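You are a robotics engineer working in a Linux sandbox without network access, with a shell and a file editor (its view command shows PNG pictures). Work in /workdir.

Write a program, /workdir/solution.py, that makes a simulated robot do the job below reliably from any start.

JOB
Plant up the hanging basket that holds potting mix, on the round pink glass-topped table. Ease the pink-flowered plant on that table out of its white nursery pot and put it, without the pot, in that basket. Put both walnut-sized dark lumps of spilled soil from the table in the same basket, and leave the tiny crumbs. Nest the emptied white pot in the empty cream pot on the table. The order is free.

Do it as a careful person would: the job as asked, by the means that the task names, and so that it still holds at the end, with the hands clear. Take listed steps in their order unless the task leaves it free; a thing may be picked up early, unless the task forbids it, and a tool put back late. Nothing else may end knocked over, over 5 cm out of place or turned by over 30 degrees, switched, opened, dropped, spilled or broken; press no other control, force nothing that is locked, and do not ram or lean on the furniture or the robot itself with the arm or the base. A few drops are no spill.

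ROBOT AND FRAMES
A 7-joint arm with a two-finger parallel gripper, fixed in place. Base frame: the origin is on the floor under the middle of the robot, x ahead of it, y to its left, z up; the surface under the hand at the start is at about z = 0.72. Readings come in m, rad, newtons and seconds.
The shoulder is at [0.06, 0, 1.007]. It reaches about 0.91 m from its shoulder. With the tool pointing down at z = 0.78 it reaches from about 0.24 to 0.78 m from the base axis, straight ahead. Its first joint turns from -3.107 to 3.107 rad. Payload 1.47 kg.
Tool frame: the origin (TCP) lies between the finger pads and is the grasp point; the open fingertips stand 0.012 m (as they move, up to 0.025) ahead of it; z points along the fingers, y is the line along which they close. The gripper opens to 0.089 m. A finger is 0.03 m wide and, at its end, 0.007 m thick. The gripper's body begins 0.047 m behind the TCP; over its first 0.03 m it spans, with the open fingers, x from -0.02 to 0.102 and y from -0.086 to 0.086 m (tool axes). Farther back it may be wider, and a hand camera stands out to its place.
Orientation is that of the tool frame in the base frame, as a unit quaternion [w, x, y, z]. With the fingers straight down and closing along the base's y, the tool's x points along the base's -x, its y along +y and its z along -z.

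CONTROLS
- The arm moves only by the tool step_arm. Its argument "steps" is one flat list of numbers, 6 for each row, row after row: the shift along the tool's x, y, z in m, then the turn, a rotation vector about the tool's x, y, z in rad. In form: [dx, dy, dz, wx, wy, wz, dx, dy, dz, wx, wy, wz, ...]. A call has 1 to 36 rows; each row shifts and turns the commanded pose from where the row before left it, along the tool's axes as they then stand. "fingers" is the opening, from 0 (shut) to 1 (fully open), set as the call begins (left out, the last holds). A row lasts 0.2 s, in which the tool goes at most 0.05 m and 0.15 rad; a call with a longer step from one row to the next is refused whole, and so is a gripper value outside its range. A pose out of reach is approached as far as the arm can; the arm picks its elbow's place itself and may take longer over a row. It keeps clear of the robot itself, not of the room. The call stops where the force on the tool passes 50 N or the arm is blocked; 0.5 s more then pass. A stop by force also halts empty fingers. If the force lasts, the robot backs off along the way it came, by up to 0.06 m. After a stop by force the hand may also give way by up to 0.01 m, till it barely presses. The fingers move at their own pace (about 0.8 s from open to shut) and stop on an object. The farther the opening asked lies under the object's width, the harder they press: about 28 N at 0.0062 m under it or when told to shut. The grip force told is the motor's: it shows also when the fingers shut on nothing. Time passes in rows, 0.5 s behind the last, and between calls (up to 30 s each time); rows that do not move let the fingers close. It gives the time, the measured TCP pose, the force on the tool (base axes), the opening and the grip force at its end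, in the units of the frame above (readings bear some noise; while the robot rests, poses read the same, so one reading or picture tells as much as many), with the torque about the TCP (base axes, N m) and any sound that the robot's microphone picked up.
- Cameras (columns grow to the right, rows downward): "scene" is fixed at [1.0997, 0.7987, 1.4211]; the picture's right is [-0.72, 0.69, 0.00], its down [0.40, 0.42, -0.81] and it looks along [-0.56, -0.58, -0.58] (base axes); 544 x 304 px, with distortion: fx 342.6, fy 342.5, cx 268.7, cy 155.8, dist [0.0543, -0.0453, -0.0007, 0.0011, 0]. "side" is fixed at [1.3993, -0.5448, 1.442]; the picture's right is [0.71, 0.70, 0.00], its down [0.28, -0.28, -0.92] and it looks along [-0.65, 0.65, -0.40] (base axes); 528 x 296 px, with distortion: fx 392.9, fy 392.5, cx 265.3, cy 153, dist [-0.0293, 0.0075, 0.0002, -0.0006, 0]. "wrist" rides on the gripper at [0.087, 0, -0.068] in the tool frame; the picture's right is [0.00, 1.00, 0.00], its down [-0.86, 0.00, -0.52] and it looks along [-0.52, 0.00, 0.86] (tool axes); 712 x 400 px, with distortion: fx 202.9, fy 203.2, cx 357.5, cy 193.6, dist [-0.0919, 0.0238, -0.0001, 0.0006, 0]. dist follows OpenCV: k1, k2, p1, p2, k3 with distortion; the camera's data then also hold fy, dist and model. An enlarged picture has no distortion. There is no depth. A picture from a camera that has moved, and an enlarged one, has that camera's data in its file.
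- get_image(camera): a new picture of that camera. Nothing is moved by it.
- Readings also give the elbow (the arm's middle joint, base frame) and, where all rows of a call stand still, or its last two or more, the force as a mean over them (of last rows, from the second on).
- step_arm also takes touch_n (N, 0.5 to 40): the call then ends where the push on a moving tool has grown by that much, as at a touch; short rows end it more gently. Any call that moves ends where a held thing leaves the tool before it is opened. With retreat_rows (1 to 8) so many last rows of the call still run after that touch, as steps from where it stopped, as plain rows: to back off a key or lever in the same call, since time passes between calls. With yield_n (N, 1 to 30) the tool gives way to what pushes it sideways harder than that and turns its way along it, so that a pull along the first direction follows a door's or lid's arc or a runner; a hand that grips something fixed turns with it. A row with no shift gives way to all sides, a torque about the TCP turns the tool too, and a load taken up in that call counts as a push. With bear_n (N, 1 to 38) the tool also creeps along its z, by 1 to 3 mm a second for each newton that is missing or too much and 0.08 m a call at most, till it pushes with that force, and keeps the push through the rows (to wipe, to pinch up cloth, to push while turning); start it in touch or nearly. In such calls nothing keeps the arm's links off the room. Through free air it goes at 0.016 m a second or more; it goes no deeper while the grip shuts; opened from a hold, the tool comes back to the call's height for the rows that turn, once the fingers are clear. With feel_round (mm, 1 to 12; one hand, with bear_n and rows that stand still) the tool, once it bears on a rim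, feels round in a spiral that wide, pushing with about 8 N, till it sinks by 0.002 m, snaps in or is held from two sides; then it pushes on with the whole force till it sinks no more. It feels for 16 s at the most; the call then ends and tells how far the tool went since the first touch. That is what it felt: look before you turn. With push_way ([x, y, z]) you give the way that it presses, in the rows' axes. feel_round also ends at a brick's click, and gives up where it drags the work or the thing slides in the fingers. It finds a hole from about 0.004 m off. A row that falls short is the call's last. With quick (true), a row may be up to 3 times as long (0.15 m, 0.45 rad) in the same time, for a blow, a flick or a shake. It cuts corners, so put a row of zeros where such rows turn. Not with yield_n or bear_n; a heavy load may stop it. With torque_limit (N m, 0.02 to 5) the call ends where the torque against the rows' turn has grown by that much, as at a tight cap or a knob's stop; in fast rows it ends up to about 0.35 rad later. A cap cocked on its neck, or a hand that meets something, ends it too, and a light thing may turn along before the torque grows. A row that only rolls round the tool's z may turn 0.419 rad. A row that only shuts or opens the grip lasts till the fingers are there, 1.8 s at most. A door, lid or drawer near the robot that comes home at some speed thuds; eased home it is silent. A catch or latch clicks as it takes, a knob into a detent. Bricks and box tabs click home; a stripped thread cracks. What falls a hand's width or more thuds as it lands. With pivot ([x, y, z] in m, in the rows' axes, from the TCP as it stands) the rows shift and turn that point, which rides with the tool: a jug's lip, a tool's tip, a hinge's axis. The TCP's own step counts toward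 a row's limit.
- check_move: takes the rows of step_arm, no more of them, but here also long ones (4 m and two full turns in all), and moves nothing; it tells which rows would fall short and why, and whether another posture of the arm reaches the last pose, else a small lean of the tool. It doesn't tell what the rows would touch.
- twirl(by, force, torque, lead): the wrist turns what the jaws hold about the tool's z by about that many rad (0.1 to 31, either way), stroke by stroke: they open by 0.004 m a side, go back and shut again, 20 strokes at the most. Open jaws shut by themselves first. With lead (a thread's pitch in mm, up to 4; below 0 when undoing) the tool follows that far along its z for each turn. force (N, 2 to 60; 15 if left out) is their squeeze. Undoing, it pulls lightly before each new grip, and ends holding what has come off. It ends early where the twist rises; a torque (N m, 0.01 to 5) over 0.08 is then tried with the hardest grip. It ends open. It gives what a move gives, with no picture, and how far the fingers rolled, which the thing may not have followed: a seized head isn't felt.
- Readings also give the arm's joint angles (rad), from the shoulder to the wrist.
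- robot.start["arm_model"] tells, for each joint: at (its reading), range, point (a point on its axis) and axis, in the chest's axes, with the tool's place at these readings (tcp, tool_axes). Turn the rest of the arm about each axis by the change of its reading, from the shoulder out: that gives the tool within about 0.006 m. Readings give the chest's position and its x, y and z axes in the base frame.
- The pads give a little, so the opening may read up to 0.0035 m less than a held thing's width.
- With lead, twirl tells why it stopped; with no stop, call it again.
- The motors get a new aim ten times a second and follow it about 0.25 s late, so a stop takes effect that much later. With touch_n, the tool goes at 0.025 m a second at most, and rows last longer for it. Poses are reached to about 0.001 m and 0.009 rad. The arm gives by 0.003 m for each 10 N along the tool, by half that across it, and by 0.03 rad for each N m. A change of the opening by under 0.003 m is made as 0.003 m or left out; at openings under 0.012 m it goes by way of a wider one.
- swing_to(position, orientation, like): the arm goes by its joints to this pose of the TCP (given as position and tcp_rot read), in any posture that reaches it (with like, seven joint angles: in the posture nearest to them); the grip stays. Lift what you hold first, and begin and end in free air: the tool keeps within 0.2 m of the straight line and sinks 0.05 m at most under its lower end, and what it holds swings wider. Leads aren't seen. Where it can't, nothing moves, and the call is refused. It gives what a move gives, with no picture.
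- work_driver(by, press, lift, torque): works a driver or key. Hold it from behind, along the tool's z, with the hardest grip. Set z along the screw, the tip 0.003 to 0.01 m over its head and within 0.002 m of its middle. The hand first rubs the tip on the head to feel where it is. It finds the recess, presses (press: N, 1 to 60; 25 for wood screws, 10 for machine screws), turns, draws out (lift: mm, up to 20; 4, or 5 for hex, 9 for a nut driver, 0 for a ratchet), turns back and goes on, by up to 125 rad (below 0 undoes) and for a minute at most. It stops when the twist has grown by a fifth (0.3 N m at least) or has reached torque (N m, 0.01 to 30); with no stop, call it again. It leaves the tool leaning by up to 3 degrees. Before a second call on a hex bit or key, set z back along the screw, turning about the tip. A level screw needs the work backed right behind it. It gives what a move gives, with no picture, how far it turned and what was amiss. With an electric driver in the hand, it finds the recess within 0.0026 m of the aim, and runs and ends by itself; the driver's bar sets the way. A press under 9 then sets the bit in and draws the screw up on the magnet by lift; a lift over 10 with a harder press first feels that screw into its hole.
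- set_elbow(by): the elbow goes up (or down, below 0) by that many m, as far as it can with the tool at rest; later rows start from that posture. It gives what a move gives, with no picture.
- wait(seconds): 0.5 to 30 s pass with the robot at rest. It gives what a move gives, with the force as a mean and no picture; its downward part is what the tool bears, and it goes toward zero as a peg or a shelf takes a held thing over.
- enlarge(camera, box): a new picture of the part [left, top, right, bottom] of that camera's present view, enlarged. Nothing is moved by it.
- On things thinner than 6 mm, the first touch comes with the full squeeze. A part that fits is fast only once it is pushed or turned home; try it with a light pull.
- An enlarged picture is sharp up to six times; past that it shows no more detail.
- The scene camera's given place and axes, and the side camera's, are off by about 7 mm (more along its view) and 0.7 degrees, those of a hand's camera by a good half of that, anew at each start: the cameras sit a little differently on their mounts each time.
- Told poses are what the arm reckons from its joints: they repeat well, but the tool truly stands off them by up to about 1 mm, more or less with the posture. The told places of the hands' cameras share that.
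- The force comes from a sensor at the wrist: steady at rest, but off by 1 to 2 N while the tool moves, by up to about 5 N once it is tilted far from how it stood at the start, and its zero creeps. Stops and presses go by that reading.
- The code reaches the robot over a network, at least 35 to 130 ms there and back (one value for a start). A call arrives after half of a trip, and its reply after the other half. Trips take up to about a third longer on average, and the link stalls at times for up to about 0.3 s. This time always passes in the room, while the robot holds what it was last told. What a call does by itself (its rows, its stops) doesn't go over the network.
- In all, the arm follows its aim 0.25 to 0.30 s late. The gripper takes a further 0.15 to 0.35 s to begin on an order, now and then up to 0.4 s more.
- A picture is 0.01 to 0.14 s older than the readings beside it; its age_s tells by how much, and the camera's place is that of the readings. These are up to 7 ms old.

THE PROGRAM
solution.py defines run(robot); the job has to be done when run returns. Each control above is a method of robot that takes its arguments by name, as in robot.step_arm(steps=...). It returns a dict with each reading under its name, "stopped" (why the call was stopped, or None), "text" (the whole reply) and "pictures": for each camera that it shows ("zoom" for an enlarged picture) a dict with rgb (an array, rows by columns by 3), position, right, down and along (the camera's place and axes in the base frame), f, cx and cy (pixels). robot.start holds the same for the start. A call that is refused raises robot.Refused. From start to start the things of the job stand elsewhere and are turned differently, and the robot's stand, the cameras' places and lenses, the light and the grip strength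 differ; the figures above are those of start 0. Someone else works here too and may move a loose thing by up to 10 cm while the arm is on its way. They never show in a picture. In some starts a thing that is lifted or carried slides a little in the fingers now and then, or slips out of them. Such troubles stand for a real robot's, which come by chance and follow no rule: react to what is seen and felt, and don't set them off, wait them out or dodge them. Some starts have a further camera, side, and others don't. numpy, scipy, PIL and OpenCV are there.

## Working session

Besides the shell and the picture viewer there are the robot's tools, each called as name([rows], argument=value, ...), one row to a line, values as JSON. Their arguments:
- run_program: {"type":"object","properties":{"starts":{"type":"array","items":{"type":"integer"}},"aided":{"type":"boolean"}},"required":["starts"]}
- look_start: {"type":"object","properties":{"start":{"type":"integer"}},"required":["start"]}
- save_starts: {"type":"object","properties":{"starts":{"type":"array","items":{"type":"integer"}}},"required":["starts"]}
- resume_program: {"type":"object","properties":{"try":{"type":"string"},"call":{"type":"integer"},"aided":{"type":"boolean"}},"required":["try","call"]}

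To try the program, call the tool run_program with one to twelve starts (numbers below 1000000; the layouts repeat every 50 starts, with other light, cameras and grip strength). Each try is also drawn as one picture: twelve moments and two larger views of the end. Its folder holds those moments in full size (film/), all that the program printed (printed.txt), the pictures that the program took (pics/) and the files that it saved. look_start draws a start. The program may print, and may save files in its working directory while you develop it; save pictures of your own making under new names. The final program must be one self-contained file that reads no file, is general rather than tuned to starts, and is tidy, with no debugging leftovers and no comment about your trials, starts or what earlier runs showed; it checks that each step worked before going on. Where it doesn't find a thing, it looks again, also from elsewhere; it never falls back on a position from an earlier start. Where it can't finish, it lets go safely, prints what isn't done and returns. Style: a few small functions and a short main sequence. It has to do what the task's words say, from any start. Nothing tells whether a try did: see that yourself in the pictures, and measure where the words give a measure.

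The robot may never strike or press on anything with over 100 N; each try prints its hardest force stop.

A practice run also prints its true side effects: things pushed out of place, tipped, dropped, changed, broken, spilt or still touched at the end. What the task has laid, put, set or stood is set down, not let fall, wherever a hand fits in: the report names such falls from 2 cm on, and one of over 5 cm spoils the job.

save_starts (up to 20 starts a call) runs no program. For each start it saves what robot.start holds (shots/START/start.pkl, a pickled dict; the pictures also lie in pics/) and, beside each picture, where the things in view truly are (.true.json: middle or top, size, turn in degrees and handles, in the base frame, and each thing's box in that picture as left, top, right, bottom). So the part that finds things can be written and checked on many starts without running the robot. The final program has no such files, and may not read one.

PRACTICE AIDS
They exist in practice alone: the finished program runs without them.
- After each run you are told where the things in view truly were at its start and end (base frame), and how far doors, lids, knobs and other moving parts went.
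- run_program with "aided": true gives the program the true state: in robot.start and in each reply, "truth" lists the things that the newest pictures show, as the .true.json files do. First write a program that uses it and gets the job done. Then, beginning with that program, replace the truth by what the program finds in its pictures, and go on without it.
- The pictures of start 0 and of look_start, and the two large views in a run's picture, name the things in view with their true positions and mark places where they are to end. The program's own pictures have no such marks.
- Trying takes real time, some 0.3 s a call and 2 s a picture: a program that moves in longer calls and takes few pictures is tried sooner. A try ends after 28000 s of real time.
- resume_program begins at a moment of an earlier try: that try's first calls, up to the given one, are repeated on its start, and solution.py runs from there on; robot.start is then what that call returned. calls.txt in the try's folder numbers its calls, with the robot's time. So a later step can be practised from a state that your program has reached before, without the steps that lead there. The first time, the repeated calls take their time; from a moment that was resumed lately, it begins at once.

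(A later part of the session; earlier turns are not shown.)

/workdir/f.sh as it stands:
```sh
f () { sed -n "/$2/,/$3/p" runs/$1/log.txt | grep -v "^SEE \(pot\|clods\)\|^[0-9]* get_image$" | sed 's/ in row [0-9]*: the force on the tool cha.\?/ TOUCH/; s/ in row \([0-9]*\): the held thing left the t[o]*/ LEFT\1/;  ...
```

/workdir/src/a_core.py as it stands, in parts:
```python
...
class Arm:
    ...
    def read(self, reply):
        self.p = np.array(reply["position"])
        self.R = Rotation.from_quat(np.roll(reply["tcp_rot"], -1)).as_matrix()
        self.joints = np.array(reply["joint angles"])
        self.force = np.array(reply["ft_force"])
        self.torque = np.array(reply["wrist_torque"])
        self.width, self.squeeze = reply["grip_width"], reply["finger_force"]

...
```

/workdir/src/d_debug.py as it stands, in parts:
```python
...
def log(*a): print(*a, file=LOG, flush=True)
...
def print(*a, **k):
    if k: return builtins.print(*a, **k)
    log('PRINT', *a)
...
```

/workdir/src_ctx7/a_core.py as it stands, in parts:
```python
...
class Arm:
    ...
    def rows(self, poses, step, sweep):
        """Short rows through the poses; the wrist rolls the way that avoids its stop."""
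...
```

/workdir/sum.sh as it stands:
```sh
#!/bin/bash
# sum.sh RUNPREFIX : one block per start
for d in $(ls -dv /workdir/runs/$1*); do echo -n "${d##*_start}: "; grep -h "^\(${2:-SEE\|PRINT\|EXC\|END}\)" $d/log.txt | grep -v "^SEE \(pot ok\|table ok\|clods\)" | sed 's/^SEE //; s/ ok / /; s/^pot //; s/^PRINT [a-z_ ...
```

run_program(starts=[61,62,63,64,65,66,67,68], aided=true)

```text
start 61: the program ran to its end; ended at 402 s after 234 calls; force stops 0; side effects: none; picture: runs/118_start61/film.png
truly, at the start (base frame, m): pink calibrachoa plant middle [0.343, 0.228, 0.776], turned -45.0 degrees; planted hanging basket middle [0.608, 0.45, 0.798], turned -35.0 degrees; soil clod middle [0.459, 0.085, 0.736], turned 162.0 degrees; soil clod middle [0.479, 0.194, 0.732], turned -178.0 degrees; pink calibrachoa nursery pot middle [0.342, 0.228, 0.781], turned -165.0 degrees; spare nursery pot middle [0.636, 0.127, 0.781], turned -45.0 degrees; pink calibrachoa shoots middle [0.341, 0.292, 0.901], turned to 0.2 degrees (shut 0.0, open -50.0); pink calibrachoa shoots middle [0.272, 0.237, 0.874], turned to 0.2 degrees (shut 0.0, open -50.0); plant label middle [0.346, 0.444, 0.89], turned 51.0 degrees; plant food jar lid middle [0.324, 0.464, 0.88], turned -39.0 degrees; pink calibrachoa shoots middle [0.403, 0.225, 0.904], turned to 0.1 degrees (shut 0.0, open -50.0); pink calibrachoa shoots middle [0.348, 0.167, 0.896], turned to 0.1 degrees (shut 0.0, open -50.0); plant food jar middle [0.324, 0.464, 0.803], turned -39.0 degrees
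truly, at the end (base frame, m): pink calibrachoa plant middle [0.638, 0.488, 0.84], turned -52.0 degrees; planted hanging basket middle [0.608, 0.45, 0.798], turned -35.0 degrees; soil clod middle [0.528, 0.466, 0.788], turned -59.0 degrees; soil clod middle [0.557, 0.42, 0.815], turned -90.0 degrees; pink calibrachoa nursery pot middle [0.634, 0.125, 0.818], turned 170.0 degrees; spare nursery pot middle [0.634, 0.125, 0.781], turned -44.0 degrees; pink calibrachoa shoots middle [0.556, 0.436, 0.912], turned to -1.0 degrees (shut 0.0, open -50.0); pink calibrachoa shoots middle [0.628, 0.419, 0.962], turned to -1.6 degrees (shut 0.0, open -50.0); plant label middle [0.346, 0.444, 0.89], turned 51.0 degrees; plant food jar lid middle [0.324, 0.464, 0.88], turned -39.0 degrees; pink calibrachoa shoots middle [0.605, 0.36, 0.876], turned to -12.3 degrees (shut 0.0, open -50.0); pink calibrachoa shoots middle [0.669, 0.365, 0.902], turned to 0.7 degrees (shut 0.0, open -50.0); plant food jar middle [0.324, 0.464, 0.803], turned -39.0 degrees; basket hanger cord middle [0.427, 0.462, 0.723]; basket hanger hook middle [0.41, 0.545, 0.723], turned 15.0 degrees; soil crumb middle [0.311, 0.288, 0.725], turned -45.0 degrees
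truly, parts that move: pink calibrachoa shoots turns from 0 (shut) to -50 (open) degrees: 0.2 at the start, 0.2 to 0.2 on the way, 0.2 at the end; pink calibrachoa shoots turns from 0 (shut) to -50 (open) degrees: 0.2 at the start, 0.2 to 0.2 on the way, 0.2 at the end; pink calibrachoa shoots turns from 0 (shut) to -50 (open) degrees: 0.1 at the start, 0.1 to 0.1 on the way, 0.1 at the end; pink calibrachoa shoots turns from 0 (shut) to -50 (open) degrees: 0.1 at the start, 0.1 to 0.1 on the way, 0.1 at the end; pink calibrachoa shoots turns from 0 (shut) to -50 (open) degrees: -9.2 at the start, -9.2 to -9.2 on the way, -9.2 at the end; pink calibrachoa shoots turns from 0 (shut) to -50 (open) degrees: 0.2 at the start, 0.2 to 0.2 on the way, 0.2 at the end; pink calibrachoa shoots turns from 0 (shut) to -50 (open) degrees: 0.1 at the start, 0.1 to 0.1 on the way, 0.1 at the end; pink calibrachoa shoots turns from 0 (shut) to -50 (open) degrees: 0.2 at the start, 0.2 to 0.2 on the way, 0.2 at the end

start 62: the program ran to its end; ended at 632 s after 392 calls; force stops 2, the hardest at 72 N; side effects: soil clod on the floor; picture: runs/118_start62/film.png
truly, at the start (base frame, m): pink calibrachoa plant middle [0.413, 0.229, 0.776], turned -45.0 degrees; planted hanging basket middle [0.679, 0.45, 0.798], turned -35.0 degrees; soil clod middle [0.503, 0.106, 0.736], turned -152.0 degrees; soil clod middle [0.575, 0.06, 0.732], turned 143.0 degrees; pink calibrachoa nursery pot middle [0.413, 0.229, 0.781], turned -165.0 degrees; spare nursery pot middle [0.707, 0.128, 0.781], turned -45.0 degrees; pink calibrachoa shoots middle [0.411, 0.292, 0.901], turned to 0.2 degrees (shut 0.0, open -50.0); plant label middle [0.417, 0.444, 0.89],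 turned 51.0 degrees; plant food jar lid middle [0.395, 0.464, 0.88], turned -39.0 degrees; pink calibrachoa shoots middle [0.343, 0.237, 0.874], turned to 0.2 degrees (shut 0.0, open -50.0); pink calibrachoa shoots middle [0.473, 0.225, 0.904], turned to 0.1 degrees (shut 0.0, open -50.0); pink calibrachoa shoots middle [0.419, 0.167, 0.896], turned to 0.1 degrees (shut 0.0, open -50.0); plant food jar middle [0.395, 0.464, 0.803], turned -39.0 degrees
truly, at the end (base frame, m): pink calibrachoa plant middle [0.724, 0.535, 0.85], turned -64.0 degrees; planted hanging basket middle [0.679, 0.45, 0.798], turned -35.0 degrees; soil clod middle [1.286, -0.215, 0.013], turned 6.0 degrees; soil clod middle [0.603, 0.485, 0.785], turned 123.0 degrees; pink calibrachoa nursery pot middle [0.705, 0.126, 0.818], turned 170.0 degrees; spare nursery pot middle [0.705, 0.125, 0.781], turned -45.0 degrees; plant label middle [0.449, 0.469, 0.89], turned 50.0 degrees; plant food jar lid middle [0.433, 0.494, 0.88], turned -37.0 degrees; pink calibrachoa shoots middle [0.709, 0.498, 0.978], turned to 0.3 degrees (shut 0.0, open -50.0); pink calibrachoa shoots middle [0.662, 0.584, 0.942], turned to -2.0 degrees (shut 0.0, open -50.0); plant food jar middle [0.433, 0.494, 0.803], turned -37.0 degrees; pink calibrachoa shoots middle [0.78, 0.535, 0.979], turned to 0.5 degrees (shut 0.0, open -50.0); pink calibrachoa shoots middle [0.744, 0.618, 0.96], turned to 1.0 degrees (shut 0.0, open -50.0); basket hanger cord middle [0.517, 0.464, 0.723]; basket hanger hook middle [0.485, 0.546, 0.723], turned 26.0 degrees; soil crumb middle [0.339, 0.375, 0.724], turned -45.0 degrees
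truly, parts that move: pink calibrachoa shoots turns from 0 (shut) to -50 (open) degrees: 0.2 at the start, 0.2 to 0.2 on the way, 0.2 at the end; pink calibrachoa shoots turns from 0 (shut) to -50 (open) degrees: 0.2 at the start, 0.2 to 0.2 on the way, 0.2 at the end; pink calibrachoa shoots turns from 0 (shut) to -50 (open) degrees: 0.1 at the start, 0.1 to 0.1 on the way, 0.1 at the end; pink calibrachoa shoots turns from 0 (shut) to -50 (open) degrees: 0.1 at the start, -8.8 to 0.1 on the way, -8.8 at the end; pink calibrachoa shoots turns from 0 (shut) to -50 (open) degrees: 0.3 at the start, 0.3 to 0.3 on the way, 0.3 at the end; pink calibrachoa shoots turns from 0 (shut) to -50 (open) degrees: -9.1 at the start, -10.9 to -9.1 on the way, -10.9 at the end; pink calibrachoa shoots turns from 0 (shut) to -50 (open) degrees: 0.2 at the start, 0.2 to 0.2 on the way, 0.2 at the end; pink calibrachoa shoots turns from 0 (shut) to -50 (open) degrees: 0.2 at the start, 0.2 to 0.2 on the way, 0.2 at the end

start 63: the program ran to its end; ended at 445 s after 244 calls; force stops 0; side effects: none; picture: runs/118_start63/film.png
truly, at the start (base frame, m): pink calibrachoa plant middle [0.378, 0.193, 0.776], turned -45.0 degrees; planted hanging basket middle [0.643, 0.415, 0.798], turned -35.0 degrees; soil clod middle [0.399, 0.051, 0.736], turned -26.0 degrees; soil clod middle [0.546, 0.043, 0.732], turned -53.0 degrees; pink calibrachoa nursery pot middle [0.378, 0.193, 0.781], turned -165.0 degrees; spare nursery pot middle [0.672, 0.092, 0.781], turned -45.0 degrees; pink calibrachoa shoots middle [0.383, 0.132, 0.896], turned to 0.1 degrees (shut 0.0, open -50.0); pink calibrachoa shoots middle [0.438, 0.189, 0.904], turned to 0.1 degrees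 (shut 0.0, open -50.0); pink calibrachoa shoots middle [0.307, 0.202, 0.874], turned to 0.2 degrees (shut 0.0, open -50.0)
truly, at the end (base frame, m): pink calibrachoa plant middle [0.694, 0.508, 0.849], turned -66.0 degrees; planted hanging basket middle [0.643, 0.415, 0.798], turned -35.0 degrees; soil clod middle [0.575, 0.394, 0.815], turned 2.0 degrees; soil clod middle [0.562, 0.447, 0.797], turned -49.0 degrees; pink calibrachoa nursery pot middle [0.671, 0.091, 0.818], turned 167.0 degrees; spare nursery pot middle [0.671, 0.091, 0.781], turned -45.0 degrees; pink calibrachoa shoots middle [0.685, 0.467, 0.977], turned to -0.5 degrees (shut 0.0, open -50.0); plant label middle [0.382, 0.409, 0.89], turned 51.0 degrees; pink calibrachoa shoots middle [0.639, 0.555, 0.947], turned to -2.3 degrees (shut 0.0, open -50.0); plant food jar lid middle [0.36, 0.428, 0.88], turned -39.0 degrees; pink calibrachoa shoots middle [0.757, 0.5, 0.975], turned to 0.6 degrees (shut 0.0, open -50.0); pink calibrachoa shoots middle [0.723, 0.585, 0.963], turned to 0.5 degrees (shut 0.0, open -50.0); plant food jar middle [0.36, 0.428, 0.803], turned -39.0 degrees; basket hanger cord middle [0.462, 0.427, 0.723]; basket hanger hook middle [0.445, 0.509, 0.723], turned 15.0 degrees; soil crumb middle [0.345, 0.252, 0.725], turned -45.0 degrees
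truly, parts that move: pink calibrachoa shoots turns from 0 (shut) to -50 (open) degrees: 0.1 at the start, -7.4 to 0.1 on the way, -7.4 at the end; pink calibrachoa shoots turns from 0 (shut) to -50 (open) degrees: 0.1 at the start, 0.1 to 0.1 on the way, 0.1 at the end; pink calibrachoa shoots turns from 0 (shut) to -50 (open) degrees: 0.2 at the start, 0.2 to 0.2 on the way, 0.2 at the end; pink calibrachoa shoots turns from 0 (shut) to -50 (open) degrees: 0.2 at the start, 0.2 to 0.2 on the way, 0.2 at the end; pink calibrachoa shoots turns from 0 (shut) to -50 (open) degrees: 0.1 at the start, 0.1 to 0.1 on the way, 0.1 at the end; pink calibrachoa shoots turns from 0 (shut) to -50 (open) degrees: 0.2 at the start, 0.2 to 0.2 on the way, 0.2 at the end; pink calibrachoa shoots turns from 0 (shut) to -50 (open) degrees: 0.2 at the start, 0.2 to 0.2 on the way, 0.2 at the end; pink calibrachoa shoots turns from 0 (shut) to -50 (open) degrees: 0.3 at the start, 0.3 to 0.3 on the way, 0.3 at the end

start 64: the program ran to its end; ended at 459 s after 253 calls; force stops 0; side effects: none; picture: runs/118_start64/film.png
truly, at the start (base frame, m): pink calibrachoa plant middle [0.378, 0.264, 0.776], turned -45.0 degrees; planted hanging basket middle [0.643, 0.485, 0.798], turned -35.0 degrees; soil clod middle [0.523, 0.216, 0.736], turned 147.0 degrees; soil clod middle [0.58, 0.115, 0.732], turned 89.0 degrees; pink calibrachoa nursery pot middle [0.378, 0.264, 0.781], turned -165.0 degrees; spare nursery pot middle [0.672, 0.163, 0.781], turned -45.0 degrees; pink calibrachoa shoots middle [0.376, 0.327, 0.901], turned to 0.2 degrees (shut 0.0, open -50.0); pink calibrachoa shoots middle [0.438, 0.26, 0.904], turned to 0.1 degrees (shut 0.0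, open -50.0); pink calibrachoa shoots middle [0.383, 0.202, 0.896], turned to 0.1 degrees (shut 0.0, open -50.0); pink calibrachoa shoots middle [0.307, 0.273, 0.874], turned to 0.2 degrees (shut 0.0, open -50.0); plant label middle [0.382, 0.48, 0.89], turned 51.0 degrees; plant food jar lid middle [0.36, 0.499, 0.88], turned -39.0 degrees; plant food jar middle [0.36, 0.499, 0.803], turned -39.0 degrees
truly, at the end (base frame, m): pink calibrachoa plant middle [0.402, 0.22, 0.771], turned -53.0 degrees; planted hanging basket middle [0.644, 0.485, 0.798], turned -35.0 degrees; soil clod middle [0.59, 0.468, 0.814], turned -100.0 degrees; soil clod middle [0.565, 0.516, 0.788], turned 141.0 degrees; pink calibrachoa nursery pot middle [0.669, 0.162, 0.821], turned 179.0 degrees; spare nursery pot middle [0.669, 0.162, 0.781], turned -45.0 degrees; pink calibrachoa shoots middle [0.505, 0.247, 0.854], turned to -1.7 degrees (shut 0.0, open -50.0); pink calibrachoa shoots middle [0.425, 0.314, 0.844], turned to -0.9 degrees (shut 0.0, open -50.0); pink calibrachoa shoots middle [0.533, 0.273, 0.792], turned to -6.6 degrees (shut 0.0, open -50.0); pink calibrachoa shoots middle [0.483, 0.336, 0.78], turned to -4.5 degrees (shut 0.0, open -50.0); soil crumb middle [0.305, 0.274, 0.725], turned -45.0 degrees; plant label middle [0.382, 0.48, 0.89], turned 51.0 degrees; plant food jar lid middle [0.36, 0.499, 0.88], turned -39.0 degrees; plant food jar middle [0.36, 0.499, 0.803], turned -39.0 degrees
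truly, parts that move: pink calibrachoa shoots turns from 0 (shut) to -50 (open) degrees: 0.2 at the start, 0.2 to 0.2 on the way, 0.2 at the end; pink calibrachoa shoots turns from 0 (shut) to -50 (open) degrees: 0.1 at the start, 0.1 to 0.1 on the way, 0.1 at the end; pink calibrachoa shoots turns from 0 (shut) to -50 (open) degrees: 0.1 at the start, 0.1 to 0.1 on the way, 0.1 at the end; pink calibrachoa shoots turns from 0 (shut) to -50 (open) degrees: 0.2 at the start, 0.2 to 0.2 on the way, 0.2 at the end; green begonia shoots turns from 0 (shut) to -50 (open) degrees: 0 at the start, 0 to 0 on the way, 0 at the end; green begonia shoots turns from 0 (shut) to -50 (open) degrees: 0 at the start, 0 to 0 on the way, 0 at the end; pink calibrachoa shoots turns from 0 (shut) to -50 (open) degrees: -9.4 at the start, -9.4 to -9.4 on the way, -9.4 at the end; pink calibrachoa shoots turns from 0 (shut) to -50 (open) degrees: 0.2 at the start, 0.2 to 0.2 on the way, 0.2 at the end

start 65: the program ran to its end; ended at 455 s after 264 calls; force stops 0; side effects: none; picture: runs/118_start65/film.png
truly, at the start (base frame, m): pink calibrachoa plant middle [0.413, 0.229, 0.776], turned -45.0 degrees; planted hanging basket middle [0.679, 0.45, 0.798], turned -35.0 degrees; soil clod middle [0.463, 0.059, 0.736], turned -144.0 degrees; soil clod middle [0.668, 0.093, 0.732], turned 101.0 degrees; pink calibrachoa nursery pot middle [0.413, 0.229, 0.781], turned -165.0 degrees; spare nursery pot middle [0.561, 0.154, 0.781], turned 48.0 degrees; pink calibrachoa shoots middle [0.343, 0.237, 0.874], turned to 0.2 degrees (shut 0.0, open -50.0); pink calibrachoa shoots middle [0.411, 0.292, 0.901], turned to 0.2 degrees (shut 0.0, open -50.0); plant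 food jar lid middle [0.395, 0.464, 0.88], turned -39.0 degrees; plant label middle [0.417, 0.444, 0.89], turned 51.0 degrees; pink calibrachoa shoots middle [0.419, 0.167, 0.896], turned to 0.1 degrees (shut 0.0, open -50.0); pink calibrachoa shoots middle [0.473, 0.225, 0.904], turned to 0.1 degrees (shut 0.0, open -50.0)
truly, at the end (base frame, m): pink calibrachoa plant middle [0.72, 0.54, 0.856], turned -68.0 degrees; planted hanging basket middle [0.679, 0.45, 0.798], turned -35.0 degrees; soil clod middle [0.609, 0.434, 0.822], turned -91.0 degrees; soil clod middle [0.601, 0.483, 0.788], turned 141.0 degrees; pink calibrachoa nursery pot middle [0.561, 0.153, 0.818], turned 171.0 degrees; spare nursery pot middle [0.561, 0.153, 0.781], turned 51.0 degrees; pink calibrachoa shoots middle [0.69, 0.478, 0.971], turned to -0.1 degrees (shut 0.0, open -50.0); plant label middle [0.417, 0.444, 0.89], turned 51.0 degrees; plant food jar lid middle [0.395, 0.464, 0.88], turned -39.0 degrees; soil crumb middle [0.382, 0.29, 0.725], turned -45.0 degrees; pink calibrachoa shoots middle [0.762, 0.509, 0.987], turned to 0.7 degrees (shut 0.0, open -50.0); soil crumb middle [0.341, 0.239, 0.725], turned -45.0 degrees; pink calibrachoa shoots middle [0.653, 0.57, 0.955], turned to -5.4 degrees (shut 0.0, open -50.0); plant food jar middle [0.395, 0.464, 0.803], turned -39.0 degrees; soil crumb middle [0.322, 0.279, 0.724], turned -45.0 degrees; soil crumb middle [0.326, 0.312, 0.724], turned -45.0 degrees
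truly, parts that move: pink calibrachoa shoots turns from 0 (shut) to -50 (open) degrees: 0.2 at the start, 0.2 to 0.2 on the way, 0.2 at the end; pink calibrachoa shoots turns from 0 (shut) to -50 (open) degrees: 0.2 at the start, 0.2 to 0.2 on the way, 0.2 at the end; pink calibrachoa shoots turns from 0 (shut) to -50 (open) degrees: 0.1 at the start, 0.1 to 0.1 on the way, 0.1 at the end; pink calibrachoa shoots turns from 0 (shut) to -50 (open) degrees: 0.1 at the start, 0.1 to 0.1 on the way, 0.1 at the end; pink calibrachoa shoots turns from 0 (shut) to -50 (open) degrees: 0.2 at the start, 0.2 to 0.2 on the way, 0.2 at the end; pink calibrachoa shoots turns from 0 (shut) to -50 (open) degrees: 0.2 at the start, 0.2 to 0.2 on the way, 0.2 at the end; pink calibrachoa shoots turns from 0 (shut) to -50 (open) degrees: 0.8 at the start, -7.3 to 0.8 on the way, -7.3 at the end; pink calibrachoa shoots turns from 0 (shut) to -50 (open) degrees: 0.2 at the start, 0.2 to 0.2 on the way, 0.2 at the end

start 66: the program ran to its end; ended at 487 s after 272 calls; force stops 0; side effects: soil clod broken; picture: runs/118_start66/film.png
truly, at the start (base frame, m): pink calibrachoa plant middle [0.378, 0.264, 0.776], turned -45.0 degrees; planted hanging basket middle [0.643, 0.485, 0.798], turned -35.0 degrees; soil clod middle [0.424, 0.157, 0.736], turned 39.0 degrees; soil clod middle [0.522, 0.2, 0.732], turned -127.0 degrees; pink calibrachoa nursery pot middle [0.378, 0.264, 0.781], turned -165.0 degrees; spare nursery pot middle [0.672, 0.163, 0.781], turned -45.0 degrees; pink calibrachoa shoots middle [0.376, 0.327, 0.901], turned to 0.2 degrees (shut 0.0, open -50.0); pink calibrachoa shoots middle [0.307, 0.273, 0.874], turned to 0.2 degrees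 (shut 0.0, open -50.0); pink calibrachoa shoots middle [0.383, 0.202, 0.896], turned to 0.1 degrees (shut 0.0, open -50.0); pink calibrachoa shoots middle [0.438, 0.26, 0.904], turned to 0.1 degrees (shut 0.0, open -50.0); plant label middle [0.382, 0.48, 0.89], turned 51.0 degrees; plant food jar lid middle [0.36, 0.499, 0.88], turned -39.0 degrees; plant food jar middle [0.36, 0.499, 0.803], turned -39.0 degrees; soil crumb middle [0.305, 0.274, 0.725], turned -45.0 degrees; basket hanger cord middle [0.462, 0.498, 0.723]
truly, at the end (base frame, m): pink calibrachoa plant middle [0.404, 0.219, 0.771], turned -52.0 degrees; planted hanging basket middle [0.643, 0.486, 0.798], turned -35.0 degrees; soil clod middle [0.583, 0.486, 0.809], turned 109.0 degrees; soil clod middle [0.565, 0.508, 0.784], turned -32.0 degrees; pink calibrachoa nursery pot middle [0.671, 0.159, 0.818], turned 174.0 degrees; spare nursery pot middle [0.671, 0.159, 0.781], turned -43.0 degrees; pink calibrachoa shoots middle [0.506, 0.247, 0.854], turned to -1.6 degrees (shut 0.0, open -50.0); pink calibrachoa shoots middle [0.426, 0.313, 0.843], turned to -0.5 degrees (shut 0.0, open -50.0); pink calibrachoa shoots middle [0.534, 0.273, 0.792], turned to -6.9 degrees (shut 0.0, open -50.0); pink calibrachoa shoots middle [0.485, 0.334, 0.78], turned to -5.5 degrees (shut 0.0, open -50.0); soil crumb middle [0.305, 0.274, 0.725], turned -45.0 degrees; plant label middle [0.382, 0.48, 0.89], turned 51.0 degrees; plant food jar lid middle [0.36, 0.499, 0.88], turned -39.0 degrees; plant food jar middle [0.36, 0.499, 0.803], turned -39.0 degrees; basket hanger cord middle [0.462, 0.498, 0.723]
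truly, parts that move: pink calibrachoa shoots turns from 0 (shut) to -50 (open) degrees: 0.2 at the start, 0.2 to 0.2 on the way, 0.2 at the end; pink calibrachoa shoots turns from 0 (shut) to -50 (open) degrees: 0.2 at the start, 0.2 to 0.2 on the way, 0.2 at the end; pink calibrachoa shoots turns from 0 (shut) to -50 (open) degrees: 0.1 at the start, 0.1 to 0.1 on the way, 0.1 at the end; pink calibrachoa shoots turns from 0 (shut) to -50 (open) degrees: 0.1 at the start, 0.1 to 0.1 on the way, 0.1 at the end; pink calibrachoa shoots turns from 0 (shut) to -50 (open) degrees: -9.1 at the start, -9.1 to -9.1 on the way, -9.1 at the end; pink calibrachoa shoots turns from 0 (shut) to -50 (open) degrees: 0.2 at the start, 0.2 to 0.2 on the way, 0.2 at the end; pink calibrachoa shoots turns from 0 (shut) to -50 (open) degrees: 0.1 at the start, 0.1 to 0.1 on the way, 0.1 at the end; pink calibrachoa shoots turns from 0 (shut) to -50 (open) degrees: 0.2 at the start, 0.2 to 0.2 on the way, 0.2 at the end

start 67: the program ran to its end; ended at 368 s after 214 calls; force stops 0; side effects: none; picture: runs/118_start67/film.png
truly, at the start (base frame, m): pink calibrachoa plant middle [0.378, 0.193, 0.776], turned -45.0 degrees; planted hanging basket middle [0.643, 0.415, 0.798], turned -35.0 degrees; soil clod middle [0.441, 0.006, 0.737], turned -32.0 degrees; soil clod middle [0.531, 0.05, 0.732], turned 91.0 degrees; pink calibrachoa nursery pot middle [0.378, 0.193, 0.781], turned -165.0 degrees; spare nursery pot middle [0.672, 0.092, 0.781], turned -45.0 degrees; pink calibrachoa shoots middle [0.383, 0.132, 0.896], turned to 0.1 degrees (shut 0.0, open -50.0); pink calibrachoa shoots middle [0.438, 0.189, 0.904], turned to 0.1 degrees (shut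 0.0, open -50.0); pink calibrachoa shoots middle [0.307, 0.202, 0.874], turned to 0.2 degrees (shut 0.0, open -50.0); pink calibrachoa shoots middle [0.376, 0.256, 0.901], turned to 0.2 degrees (shut 0.0, open -50.0)
truly, at the end (base frame, m): pink calibrachoa plant middle [0.694, 0.503, 0.849], turned -65.0 degrees; planted hanging basket middle [0.643, 0.415, 0.798], turned -35.0 degrees; soil clod middle [0.559, 0.391, 0.821], turned -3.0 degrees; soil clod middle [0.56, 0.444, 0.793], turned 125.0 degrees; pink calibrachoa nursery pot middle [0.671, 0.09, 0.818], turned 169.0 degrees; spare nursery pot middle [0.672, 0.09, 0.781], turned -45.0 degrees; pink calibrachoa shoots middle [0.682, 0.468, 0.978], turned to -0.5 degrees (shut 0.0, open -50.0); plant label middle [0.382, 0.409, 0.89], turned 51.0 degrees; pink calibrachoa shoots middle [0.638, 0.553, 0.944], turned to -3.7 degrees (shut 0.0, open -50.0); plant food jar lid middle [0.36, 0.428, 0.88], turned -39.0 degrees; pink calibrachoa shoots middle [0.754, 0.502, 0.977], turned to 0.5 degrees (shut 0.0, open -50.0); pink calibrachoa shoots middle [0.719, 0.586, 0.959], turned to 0.9 degrees (shut 0.0, open -50.0); plant food jar middle [0.36, 0.428, 0.803], turned -39.0 degrees; basket hanger cord middle [0.462, 0.427, 0.723]; basket hanger hook middle [0.445, 0.509, 0.723], turned 15.0 degrees; soil crumb middle [0.346, 0.254, 0.725], turned -45.0 degrees
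truly, parts that move: pink calibrachoa shoots turns from 0 (shut) to -50 (open) degrees: 0.1 at the start, 0.1 to 0.1 on the way, 0.1 at the end; pink calibrachoa shoots turns from 0 (shut) to -50 (open) degrees: 0.1 at the start, 0.1 to 0.1 on the way, 0.1 at the end; pink calibrachoa shoots turns from 0 (shut) to -50 (open) degrees: 0.2 at the start, 0.2 to 0.2 on the way, 0.2 at the end; pink calibrachoa shoots turns from 0 (shut) to -50 (open) degrees: 0.2 at the start, 0.2 to 0.2 on the way, 0.2 at the end; pink calibrachoa shoots turns from 0 (shut) to -50 (open) degrees: -8.1 at the start, -8.1 to -8.1 on the way, -8.1 at the end; pink calibrachoa shoots turns from 0 (shut) to -50 (open) degrees: 0.1 at the start, 0.1 to 0.1 on the way, 0.1 at the end; pink calibrachoa shoots turns from 0 (shut) to -50 (open) degrees: 0.2 at the start, 0.2 to 0.2 on the way, 0.2 at the end; pink calibrachoa shoots turns from 0 (shut) to -50 (open) degrees: 0.2 at the start, 0.2 to 0.2 on the way, 0.2 at the end

start 68: the program ran to its end; ended at 487 s after 272 calls; force stops 0; side effects: none; picture: runs/118_start68/film.png
truly, at the start (base frame, m): pink calibrachoa plant middle [0.378, 0.193, 0.776], turned -45.0 degrees; planted hanging basket middle [0.643, 0.415, 0.798], turned -35.0 degrees; soil clod middle [0.382, 0.036, 0.737], turned 28.0 degrees; soil clod middle [0.484, 0.034, 0.732], turned 70.0 degrees; pink calibrachoa nursery pot middle [0.378, 0.193, 0.781], turned -165.0 degrees; spare nursery pot middle [0.672, 0.092, 0.781], turned -45.0 degrees; pink calibrachoa shoots middle [0.383, 0.132, 0.896], turned to 0.1 degrees (shut 0.0, open -50.0); pink calibrachoa shoots middle [0.438, 0.189, 0.904], turned to 0.1 degrees (shut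 0.0, open -50.0); pink calibrachoa shoots middle [0.376, 0.256, 0.901], turned to 0.2 degrees (shut 0.0, open -50.0); pink calibrachoa shoots middle [0.307, 0.202, 0.874], turned to 0.2 degrees (shut 0.0, open -50.0); plant label middle [0.382, 0.409, 0.89], turned 51.0 degrees; plant food jar lid middle [0.36, 0.428, 0.88], turned -39.0 degrees; soil crumb middle [0.305, 0.203, 0.725], turned -45.0 degrees; plant food jar middle [0.36, 0.428, 0.803], turned -39.0 degrees
truly, at the end (base frame, m): pink calibrachoa plant middle [0.401, 0.151, 0.771], turned -53.0 degrees; planted hanging basket middle [0.644, 0.415, 0.798], turned -35.0 degrees; soil clod middle [0.58, 0.415, 0.814], turned 173.0 degrees; soil clod middle [0.562, 0.446, 0.784], turned 17.0 degrees; pink calibrachoa nursery pot middle [0.67, 0.089, 0.818], turned 172.0 degrees; spare nursery pot middle [0.67, 0.089, 0.781], turned -45.0 degrees; pink calibrachoa shoots middle [0.504, 0.177, 0.854], turned to -1.2 degrees (shut 0.0, open -50.0); pink calibrachoa shoots middle [0.425, 0.246, 0.843], turned to -0.7 degrees (shut 0.0, open -50.0); pink calibrachoa shoots middle [0.533, 0.203, 0.792], turned to -7.0 degrees (shut 0.0, open -50.0); pink calibrachoa shoots middle [0.485, 0.265, 0.78], turned to -6.0 degrees (shut 0.0, open -50.0); soil crumb middle [0.305, 0.203, 0.725], turned -45.0 degrees; plant label middle [0.382, 0.409, 0.89], turned 51.0 degrees; plant food jar lid middle [0.36, 0.428, 0.88], turned -39.0 degrees; plant food jar middle [0.36, 0.428, 0.803], turned -39.0 degrees
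truly, parts that move: pink calibrachoa shoots turns from 0 (shut) to -50 (open) degrees: 0.1 at the start, 0.1 to 0.1 on the way, 0.1 at the end; pink calibrachoa shoots turns from 0 (shut) to -50 (open) degrees: 0.1 at the start, 0.1 to 0.1 on the way, 0.1 at the end; pink calibrachoa shoots turns from 0 (shut) to -50 (open) degrees: 0.2 at the start, 0.2 to 0.2 on the way, 0.2 at the end; pink calibrachoa shoots turns from 0 (shut) to -50 (open) degrees: 0.2 at the start, 0.2 to 0.2 on the way, 0.2 at the end; pink calibrachoa shoots turns from 0 (shut) to -50 (open) degrees: -9.3 at the start, -9.3 to -9.3 on the way, -9.3 at the end; pink calibrachoa shoots turns from 0 (shut) to -50 (open) degrees: 0.2 at the start, 0.2 to 0.2 on the way, 0.2 at the end; pink calibrachoa shoots turns from 0 (shut) to -50 (open) degrees: 0.1 at the start, 0.1 to 0.1 on the way, 0.1 at the end; pink calibrachoa shoots turns from 0 (shut) to -50 (open) degrees: 0.2 at the start, 0.2 to 0.2 on the way, 0.2 at the end
```

```bash
cd /workdir; ./sum.sh 118 'PRINT\|EXC\|END\|SEE hold\|SEE truehold\|SEE ball' | cut -c1-520; . ./f.sh; f 118_start61 "PHASE grasp_ball" "END" 36 130 | grep -v "1070)\|1069)\|1071)"
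```

```text
61: !the lump is no longer there|ball (1 -1 1) daz 1 tilt 69 branch 26/27 0.72|truehold h65 dip 15.6 side -1.1|truehold h63 dip 13.8 side -0.1|hold [ 0.068 18.375 -1.5  ] 0.56|END tilt 55 [-0.2  -0.8   0.57]
62: !it slipped out of the fingers|!stopped in row 8: the force on the tool passed its limit at 50 N (the readings are from after the stop); the |!the lump is no longer there|!the lump is no longer there|!stopped in row 9: the force on the tool passed its limit at 72 N (the readings are from after the stop); the |!the lump is no longer there|!the lump is no longer there|!the lump is no longer there|!the lump is no longer there|ball (0 -1 1) daz 0 tilt 69 branch 26/27 0.75|truehold h65 dip 14.7 side -0.0|truehold h6
63: ball (2 -2 1) daz 1 tilt 69 branch 23/24 0.84|!something is in the hand's way|ball (2 -1 1) daz 0 tilt 69 branch 20/22 0.82 0.70|!something is in the hand's way|ball (2 -3 1) daz -1 tilt 69 branch 21/22 0.83 0.67|truehold h69 dip 16.2 side -1.3|truehold h68 dip 16.0 side -1.5|hold [ 0.068 20.5   -0.25 ] 0.72|END tilt 9 [0.05 0.14 0.99]
64: ball (1 -1 1) daz 0 tilt 69 branch 23/24 0.79|ball (-0 -0 1) daz 1 tilt 69 branch 23/24 0.64|!something is in the hand's way|ball (-0 -0 1) daz 1 tilt 68 branch 24/25 0.82 0.71|!something is in the hand's way|ball (-1 -1 1) daz 2 tilt 68 branch 25/26 0.83 0.69|!something is in the hand's way|ball (0 -0 0) daz 1 tilt 68 branch 27/27 0.83 0.71|!something is in the hand's way|ball (0 -1 0) daz 0 tilt 68 branch 28/28 0.84 0.71|!something is in the hand's way|PRINT not done: the plant in the basket|END tilt 68 [0.73
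65: ball (2 -3 1) daz 1 tilt 69 branch 26/26 0.69|truehold h68 dip 15.5 side -1.5|truehold h69 dip 15.6 side -1.1|hold [ 0.071 16.438 -0.25 ] 0.87|END tilt 6 [-0.1  -0.02  0.99]
66: !the lump is no longer there|ball (0 -2 1) daz 2 tilt 69 branch 24/25 0.80|ball (-0 -2 1) daz 1 tilt 69 branch 24/25 0.67|!something is in the hand's way|ball (-0 -2 1) daz 1 tilt 69 branch 24/25 0.81 0.69|!something is in the hand's way|ball (1 -2 1) daz -1 tilt 68 branch 27/27 0.81 0.71|!something is in the hand's way|ball (-0 -2 0) daz 1 tilt 68 branch 27/28 0.83 0.70|!something is in the hand's way|ball (0 -3 0) daz 0 tilt 68 branch 28/29 0.85 0.74|!something is in the hand's way|PRINT not done: the plant i
67: ball (2 -1 0) daz 1 tilt 68 branch 30/30 0.79|truehold h71 dip 16.1 side -0.0|truehold h72 dip 15.1 side 0.1|hold [ 0.072 14.438 -0.5  ] 0.92|END tilt 11 [0.04 0.19 0.98]
68: !the lump is no longer there|ball (1 -3 1) daz -1 tilt 69 branch 25/26 0.80|ball (0 -2 1) daz 1 tilt 69 branch 26/26 0.66|!something is in the hand's way|ball (1 -3 1) daz -1 tilt 69 branch 26/28 0.82 0.70|!something is in the hand's way|ball (1 -3 1) daz -1 tilt 68 branch 28/28 0.83 0.70|!something is in the hand's way|ball (1 -3 1) daz 1 tilt 68 branch 28/29 0.83 0.71|!something is in the hand's way|ball (1 -2 1) daz 0 tilt 68 branch 28/29 0.85 0.72|!something is in the hand's way|PRINT not done: the plant in
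PHASE grasp_ball
200 (366 41 837) F0,0,-0 w88.3/0 
201 (366 41 838) F0,1,0 w88.3/0 
203 (379 150 780) F-0,0,-0 w88.3/0  pl(370 146 769 t70 y-45) sh[-17, -13]
204 (380 150 780) F-0,0,-0 w82.0/17  pl(368 149 769 t70 y-45) sh[-13]
SEE g79.8:82.0/17
PHASE carry_plant
205 (380 150 780) F-1,1,-0 w82.0/17  sh[-13]
206 get_image sh[-13]
SEE truehold h65 dip 15.6 side -1.1
207 (344 114 875) F0,1,-4 w81.2/16  pl(344 125 864 t5 y-47)
208 (659 558 972) F1,1,-4 w81.2/16  pl(664 567 961 t8 y-71) cl49(527 466 789 t53 y-58)
209 (659 559 972) F1,1,-4 w81.2/15 
SEE truehold h63 dip 13.8 side -0.1
SEE hold [ 0.068 18.375 -1.5  ] 0.56
211 (651 562 916) F1,1,-3 w81.2/15  pl(657 570 903 t15 y-71)
PHASE bed_in
212 (651 562 915) F0,1,-4 w81.2/15 
213 (650 562 900) F1,-0,-2 w81.2/15 TOUCH pl(655 570 887 t15 y-71)
214 (651 561 896) F1,1,-2 w81.2/16  pl(656 569 883 t15 y-72) sh[-15]
215 (648 560 890) F0,1,-2 w81.2/16  pl(654 567 877 t15 y-71) sh[-18]
216 (649 557 885) F1,1,-1 w81.2/16  pl(654 564 873 t15 y-72) sh[-20]
217 (647 556 881) F1,1,0 w81.2/16  pl(653 564 868 t16 y-71) sh[-22]
218 (646 554 875) F1,2,2 w81.2/15  pl(652 561 863 t15 y-71) sh[-25]
219 (646 552 872) F1,1,4 w81.2/15  pl(651 560 859 t15 y-71) sh[-27]
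220 (645 550 867) F1,2,6 w81.2/16  pl(650 558 854 t15 y-71) sh[-29]
221 (644 548 862) F1,1,8 w81.2/15  pl(650 556 850 t14 y-71) sh[-31]
222 (644 548 861) F0,0,9 w81.2/15  sh[-32]
PHASE leave_plant
223 (645 547 863) F2,0,-1 w88.8/0  pl(651 553 857 t9 y-68) sh[-13]
224 (643 548 857) F1,0,0 w88.8/0  pl(648 555 857 t10 y-58)
225 (616 404 1026) F1,0,-0 w88.8/0  pl(646 538 854 t7 y-60)
226 (613 390 1113) F1,0,-0 w88.8/0  pl(638 488 842 t56 y-51) sh[-12]
228 (578 318 1068) F0,0,-0 w88.8/0  sh[-12]
```

```bash
cd /workdir; . ./f.sh; f 118_start64 "PHASE grasp_ball" "END" 12 130 | grep -v "1070)\|1069)\|1071)"; f 118_start63 "PHASE grasp_ball" "PHASE carry_plant" 60 130 | grep -v "1070)\|1069)\|1071)"; echo; f 118_start62 "PHASE grasp_clod" "PHASE grasp_potted" 75 150 | grep -v "1070)\|1069)\|1071)"
```

```text
PHASE grasp_ball
189 (388 124 837) F1,-0,-1 w88.8/0 
190 (388 124 838) F0,-0,-0 w88.8/0 
192 (392 207 768) F0,-1,-1 w88.8/0 TOUCH
PRINT plant_up: something is in the hand's way
PHASE stand_clear
193 (440 130 876) F0,-0,-1 w88.8/0 
PHASE grasp_ball
180 (402 42 837) F-0,-0,0 w88.8/0 
181 (402 42 837) F-0,-0,0 w88.8/0 
183 (409 126 769) F0,-1,-0 w88.8/0 TOUCH
PRINT plant_up: something is in the hand's way
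PHASE stand_clear
184 (459 49 876) F-0,-0,0 w88.8/0 
SEE ball ok (2 -1 1) daz 0 tilt 69 branch 20/22 0.82 0.70
PHASE grasp_ball
195 (403 40 837) F0,-0,0 w88.8/0 
196 (403 40 837) F0,-0,0 w88.8/0 
198 (411 128 770) F-0,-1,0 w88.8/0 TOUCHsh[-11]
PRINT plant_up: something is in the hand's way
PHASE stand_clear
199 (461 51 876) F0,-0,0 w88.8/0  sh[-11]
204 get_image sh[-11]
208 get_image sh[-11]
SEE ball ok (2 -3 1) daz -1 tilt 69 branch 21/22 0.83 0.67
PHASE grasp_ball
210 (403 38 836) F-0,-0,0 w88.8/0  sh[-11]
211 (404 38 837) F0,-0,0 w88.8/0  sh[-11]
212 get_image sh[-11]
213 (434 141 780) F-1,-2,-0 w88.8/0 TOUCHcl41(562 448 797 t24 y-48) sh[-21, -12, -12]
214 (433 141 780) F-0,-3,-0 w83.2/17  sh[-14, -13, -12]
SEE g79.8:83.2/17
PHASE carry_plant

PHASE grasp_clod
SEE cl41 41x45 a5
way gap 32 grasp_clod
44 (573 62 807) F-0,0,0 w62.0/0 
45 (573 62 807) F-0,0,-0 w62.0/0 
47 (575 62 747) F-0,1,0 w62.0/0 
48 (575 62 747) F-0,1,0 w44.0/0 
49 (575 62 747) F-0,1,0 w36.4/11 
SEE g32.2:36.4/11
PHASE carry_clod
way gap 29 carry_clod
way gap 9 carry_clod
50 (574 62 752) F-0,1,-0 w36.4/12  cl41(576 62 738 t0 y143)
51 (593 480 882) F0,0,-0 w36.4/11  cl41(596 481 868 t8 y140)
52 (593 480 846) F0,1,-0 w36.4/11 TOUCHcl41(595 481 831 t8 y140)
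53 (593 480 846) F0,0,-0 w36.4/11 
54 (593 480 820) F0,0,0 w36.4/11 TOUCH cl41(596 481 805 t8 y140)
55 (594 480 820) F0,0,0 w36.4/11 
56 (593 480 819) F1,0,1 w46.0/0  cl41(599 486 793 t28 y138)
57 (592 480 920) F0,0,0 w46.0/0  cl41(600 487 793 t32 y138)
PHASE grasp_clod
SEE cl49 46x53 a-5
way gap 20 grasp_clod
74 (470 72 788) F-0,0,0 w62.0/0 
75 (470 72 788) F-0,1,0 w62.0/0 
77 (501 105 748) F-1,0,0 w62.0/0 
78 (501 106 748) F-1,0,1 w46.0/0 
79 (501 106 748) F-1,0,1 w37.6/9 
SEE g33.3:37.6/9
PHASE carry_clod
way gap 13 carry_clod
way gap 9 carry_clod
80 (501 105 755) F-0,1,0 w37.6/8  cl49(503 106 742 t0 y-152)
81 (600 168 925) F0,0,1 w33.2/0 LEFT12 cl49(179 -192 74 t39 y78) heard=thud
82 (599 169 925) F-0,1,0 w33.2/0  cl49(1245 -293 33 t96 y-116) heard=thud, thud
PRINT gather_clod: it slipped out of the fingers
PHASE stand_clear
83 (578 144 1062) F-0,1,0 w33.2/0  cl49(1286 -215 13 t147 y6)
PHASE grasp_clod
SEE cl41 27x40 a-21 t34
way gap 20 grasp_clod
```

```bash
cd /workdir; cat > tl.py <<'E'
import glob,re,sys,numpy as np
for d in sorted(sum((glob.glob('runs/%s*'%a) for a in sys.argv[1:]),[])):
    try: L=open(d+'/log.txt').read().split('\n')
    except: continue
    ph='';pl=None;rows=[];B=None;f0=None
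    for l in L:
        if l.startswith('PHASE'):
            if l[6:]=='leave_plant': rows=[(pl,F-f0,sh,tcp)]
            if l[6:]=='bed_in': f0=None
            ph=l[6:]
        m=re.search(r'pl\((\S+) (\S+) (\S+) t(\d+)',l)
        if m: pl=np.array(m.groups(),float)
        m=re.search(r'bk\((\S+) (\S+)',l)
        if m: B=np.array(m.groups(),float)
        m=re.match(r'\d+ \((\S+) (\S+) (\S+)\) F\S+,(\S+) ',l)
        if m:
            F=float(m.group(4)); tcp=float(m.group(3)); s=re.search(r'sh\[(-?\d+)',l); sh=s.group(1) if s else '-'
            if f0 is None: f0=F
            if ph=='leave_plant' and len(rows)<4: rows.append((pl,0,sh,tcp))
        if l.startswith('END') and rows:
            a=np.arctan2(B[1],B[0])+np.radians(28); u=np.array([np.cos(a),np.sin(a)]); v=np.array([-u[1],u[0]]); A=np.array(re.findall(r'-?\d\.\d*',l)[:2],float)
            print('%7s'%d[5:].replace('_start','/'),'F%2.0f tcp%.0f'%(rows[0][1],rows[0][3]),' | '.join('%3.0f,%3.0f,%3.0f t%2.0f %3s'%((p[:2]-B)@u,(p[:2]-B)@v,p[2],p[3],s) for p,_,s,_ in rows),'=> fwd %.0f left %.0f'%(np.degrees(np.arcsin(A@u)),np.degrees(np.arcsin(A@v))))
E
python3 tl.py 112 113 114 117 118
```

```text
 112/34 F 9 tcp862  95,  6,844 t10 -25 |  93,  6,850 t 8 -14 |  95,  6,849 t10   - |  86,  3,849 t 5   - => fwd -3 left 4
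 112/38 F 6 tcp860 105,  3,843 t21 -31 | 105,  3,843 t21 -26 | 108,  4,844 t22 -26 | 109, -6,844 t26   - => fwd 26 left -4
 112/41 F 8 tcp862 108, 10,846 t15 -33 | 102,  9,849 t12 -15 | 102,  9,849 t12 -13 |  98,  7,848 t 7   - => fwd 7 left 3
 112/45 F 7 tcp862  99,  7,844 t15 -29 |  96,  5,849 t11 -14 |  97,  7,848 t10   - |  94,  7,848 t 9   - => fwd 7 left 5
 112/46 F 9 tcp859  98,  5,845 t11 -19 |  95,  4,848 t 8 -11 |  95,  4,848 t 8   - |  95,  4,848 t 8   - => fwd 2 left 5
 112/47 F11 tcp862 109,  4,849 t 9 -23 | 105,  4,854 t 6 -12 | 105,  4,854 t 6   - | 104,  2,854 t 3   - => fwd 3 left 2
 112/48 F 4 tcp861 109, 11,848 t17 -35 | 107, 11,851 t14 -29 | 107, 11,851 t15 -17 | 101,  6,850 t10   - => fwd 9 left 4
 112/49 F13 tcp860 115, 13,848 t12 -26 | 112, 12,853 t 8 -17 | 112, 12,853 t 8   - | 107, 10,852 t 4   - => fwd -44 left -19
 113/49 F 8 tcp860 107,  5,842 t21 -29 | 107,  4,845 t20 -22 | 110,  6,845 t22 -22 | 100,  1,845 t12   - => fwd 12 left -0
 113/50 F12 tcp860 107,  5,842 t17 -33 | 106,  5,848 t13 -17 | 106,  5,848 t13   - | 104,  3,847 t10   - => fwd 10 left 1
 113/51 F 6 tcp861 103,  9,846 t24 -28 | 102,  9,849 t22 -20 | 105, 10,849 t24 -20 | 107, -7,846 t32   - => fwd 29 left -12
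 113/52 F11 tcp857 111,  7,845 t15 -28 | 106,  7,850 t10 -15 | 106,  7,850 t10   - | 102,  6,850 t 6   - => fwd 3 left 4
 113/53 F 3 tcp862 105,  7,849 t29 -28 | 102,  7,849 t27 -21 | 105,  8,849 t31 -22 | 105, -6,845 t33   - => fwd 33 left -6
 113/54 F12 tcp863 113, 10,850 t 9 -24 | 112,  7,856 t 7 -11 | 112, 10,856 t 7   - | 106,  7,856 t 3   - => fwd -2 left 3
 113/55 F 9 tcp861 102,  3,842 t15 -32 | 101,  3,847 t12 -18 | 103,  3,847 t13 -14 |  99,  2,847 t10   - => fwd 8 left 6
 113/56 F 9 tcp866 106,  8,845 t16 -32 | 103,  8,850 t12 -15 | 106,  8,849 t14 -15 |  99,  7,849 t 8   - => fwd 6 left 4
 114/51 F 4 tcp861 109,  7,848 t20 -38 | 109,  7,848 t20 -28 | 113,  9,850 t24 -28 | 112, -5,847 t25   - => fwd 24 left -8
 114/53 F 5 tcp860  94,  5,840 t27 -38 |  92,  5,843 t24 -27 |  93,  5,844 t25 -24 |  99, -9,841 t37   - => fwd 36 left -6
 114/57 F 7 tcp866 115,  4,853 t19 -29 | 111,  3,857 t13 -11 | 114,  7,856 t16 -14 | 106, -2,853 t 7   - => fwd 5 left -0
 114/59 F 3 tcp862 104, 21,855 t13   - | 100, 20,853 t11   - | 103, 23,853 t13   - |  90, 14,852 t 9   - => fwd 2 left -9
 114/60 F 6 tcp865 106,  3,845 t18 -33 | 103,  2,849 t14 -17 | 105,  3,849 t16 -14 | 100, -0,849 t12   - => fwd 13 left 1
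 117/58 F 7 tcp862 103,  4,845 t18 -37 | 101,  3,851 t13 -17 | 104,  4,850 t14 -14 | 102,  2,849 t11   - => fwd 10 left 4
 118/61 F13 tcp861 114,  8,850 t14 -32 | 111,  6,857 t 9 -13 | 112,  9,857 t10   - |  96,  4,854 t 7   - => fwd -54 left -9
 118/62 F 6 tcp870 114,  4,850 t27 -33 | 110,  2,853 t26 -24 | 112,  4,853 t27 -22 |  96,  1,850 t11   - => fwd 10 left 5
 118/63 F14 tcp860 112,  5,844 t17 -32 | 112,  3,852 t15 -18 | 113,  5,851 t15 -14 | 106,  2,851 t 9   - => fwd 8 left 1
 118/65 F 9 tcp868 113,  7,851 t12 -30 | 115,  6,859 t 9 -15 | 114,  8,858 t10   - | 100,  6,856 t 6   - => fwd -4 left 4
 118/67 F 8 tcp861 105,  3,844 t17 -33 | 104,  1,849 t13 -16 | 106,  2,849 t16 -15 | 102, -2,849 t11   - => fwd 11 left 3
```

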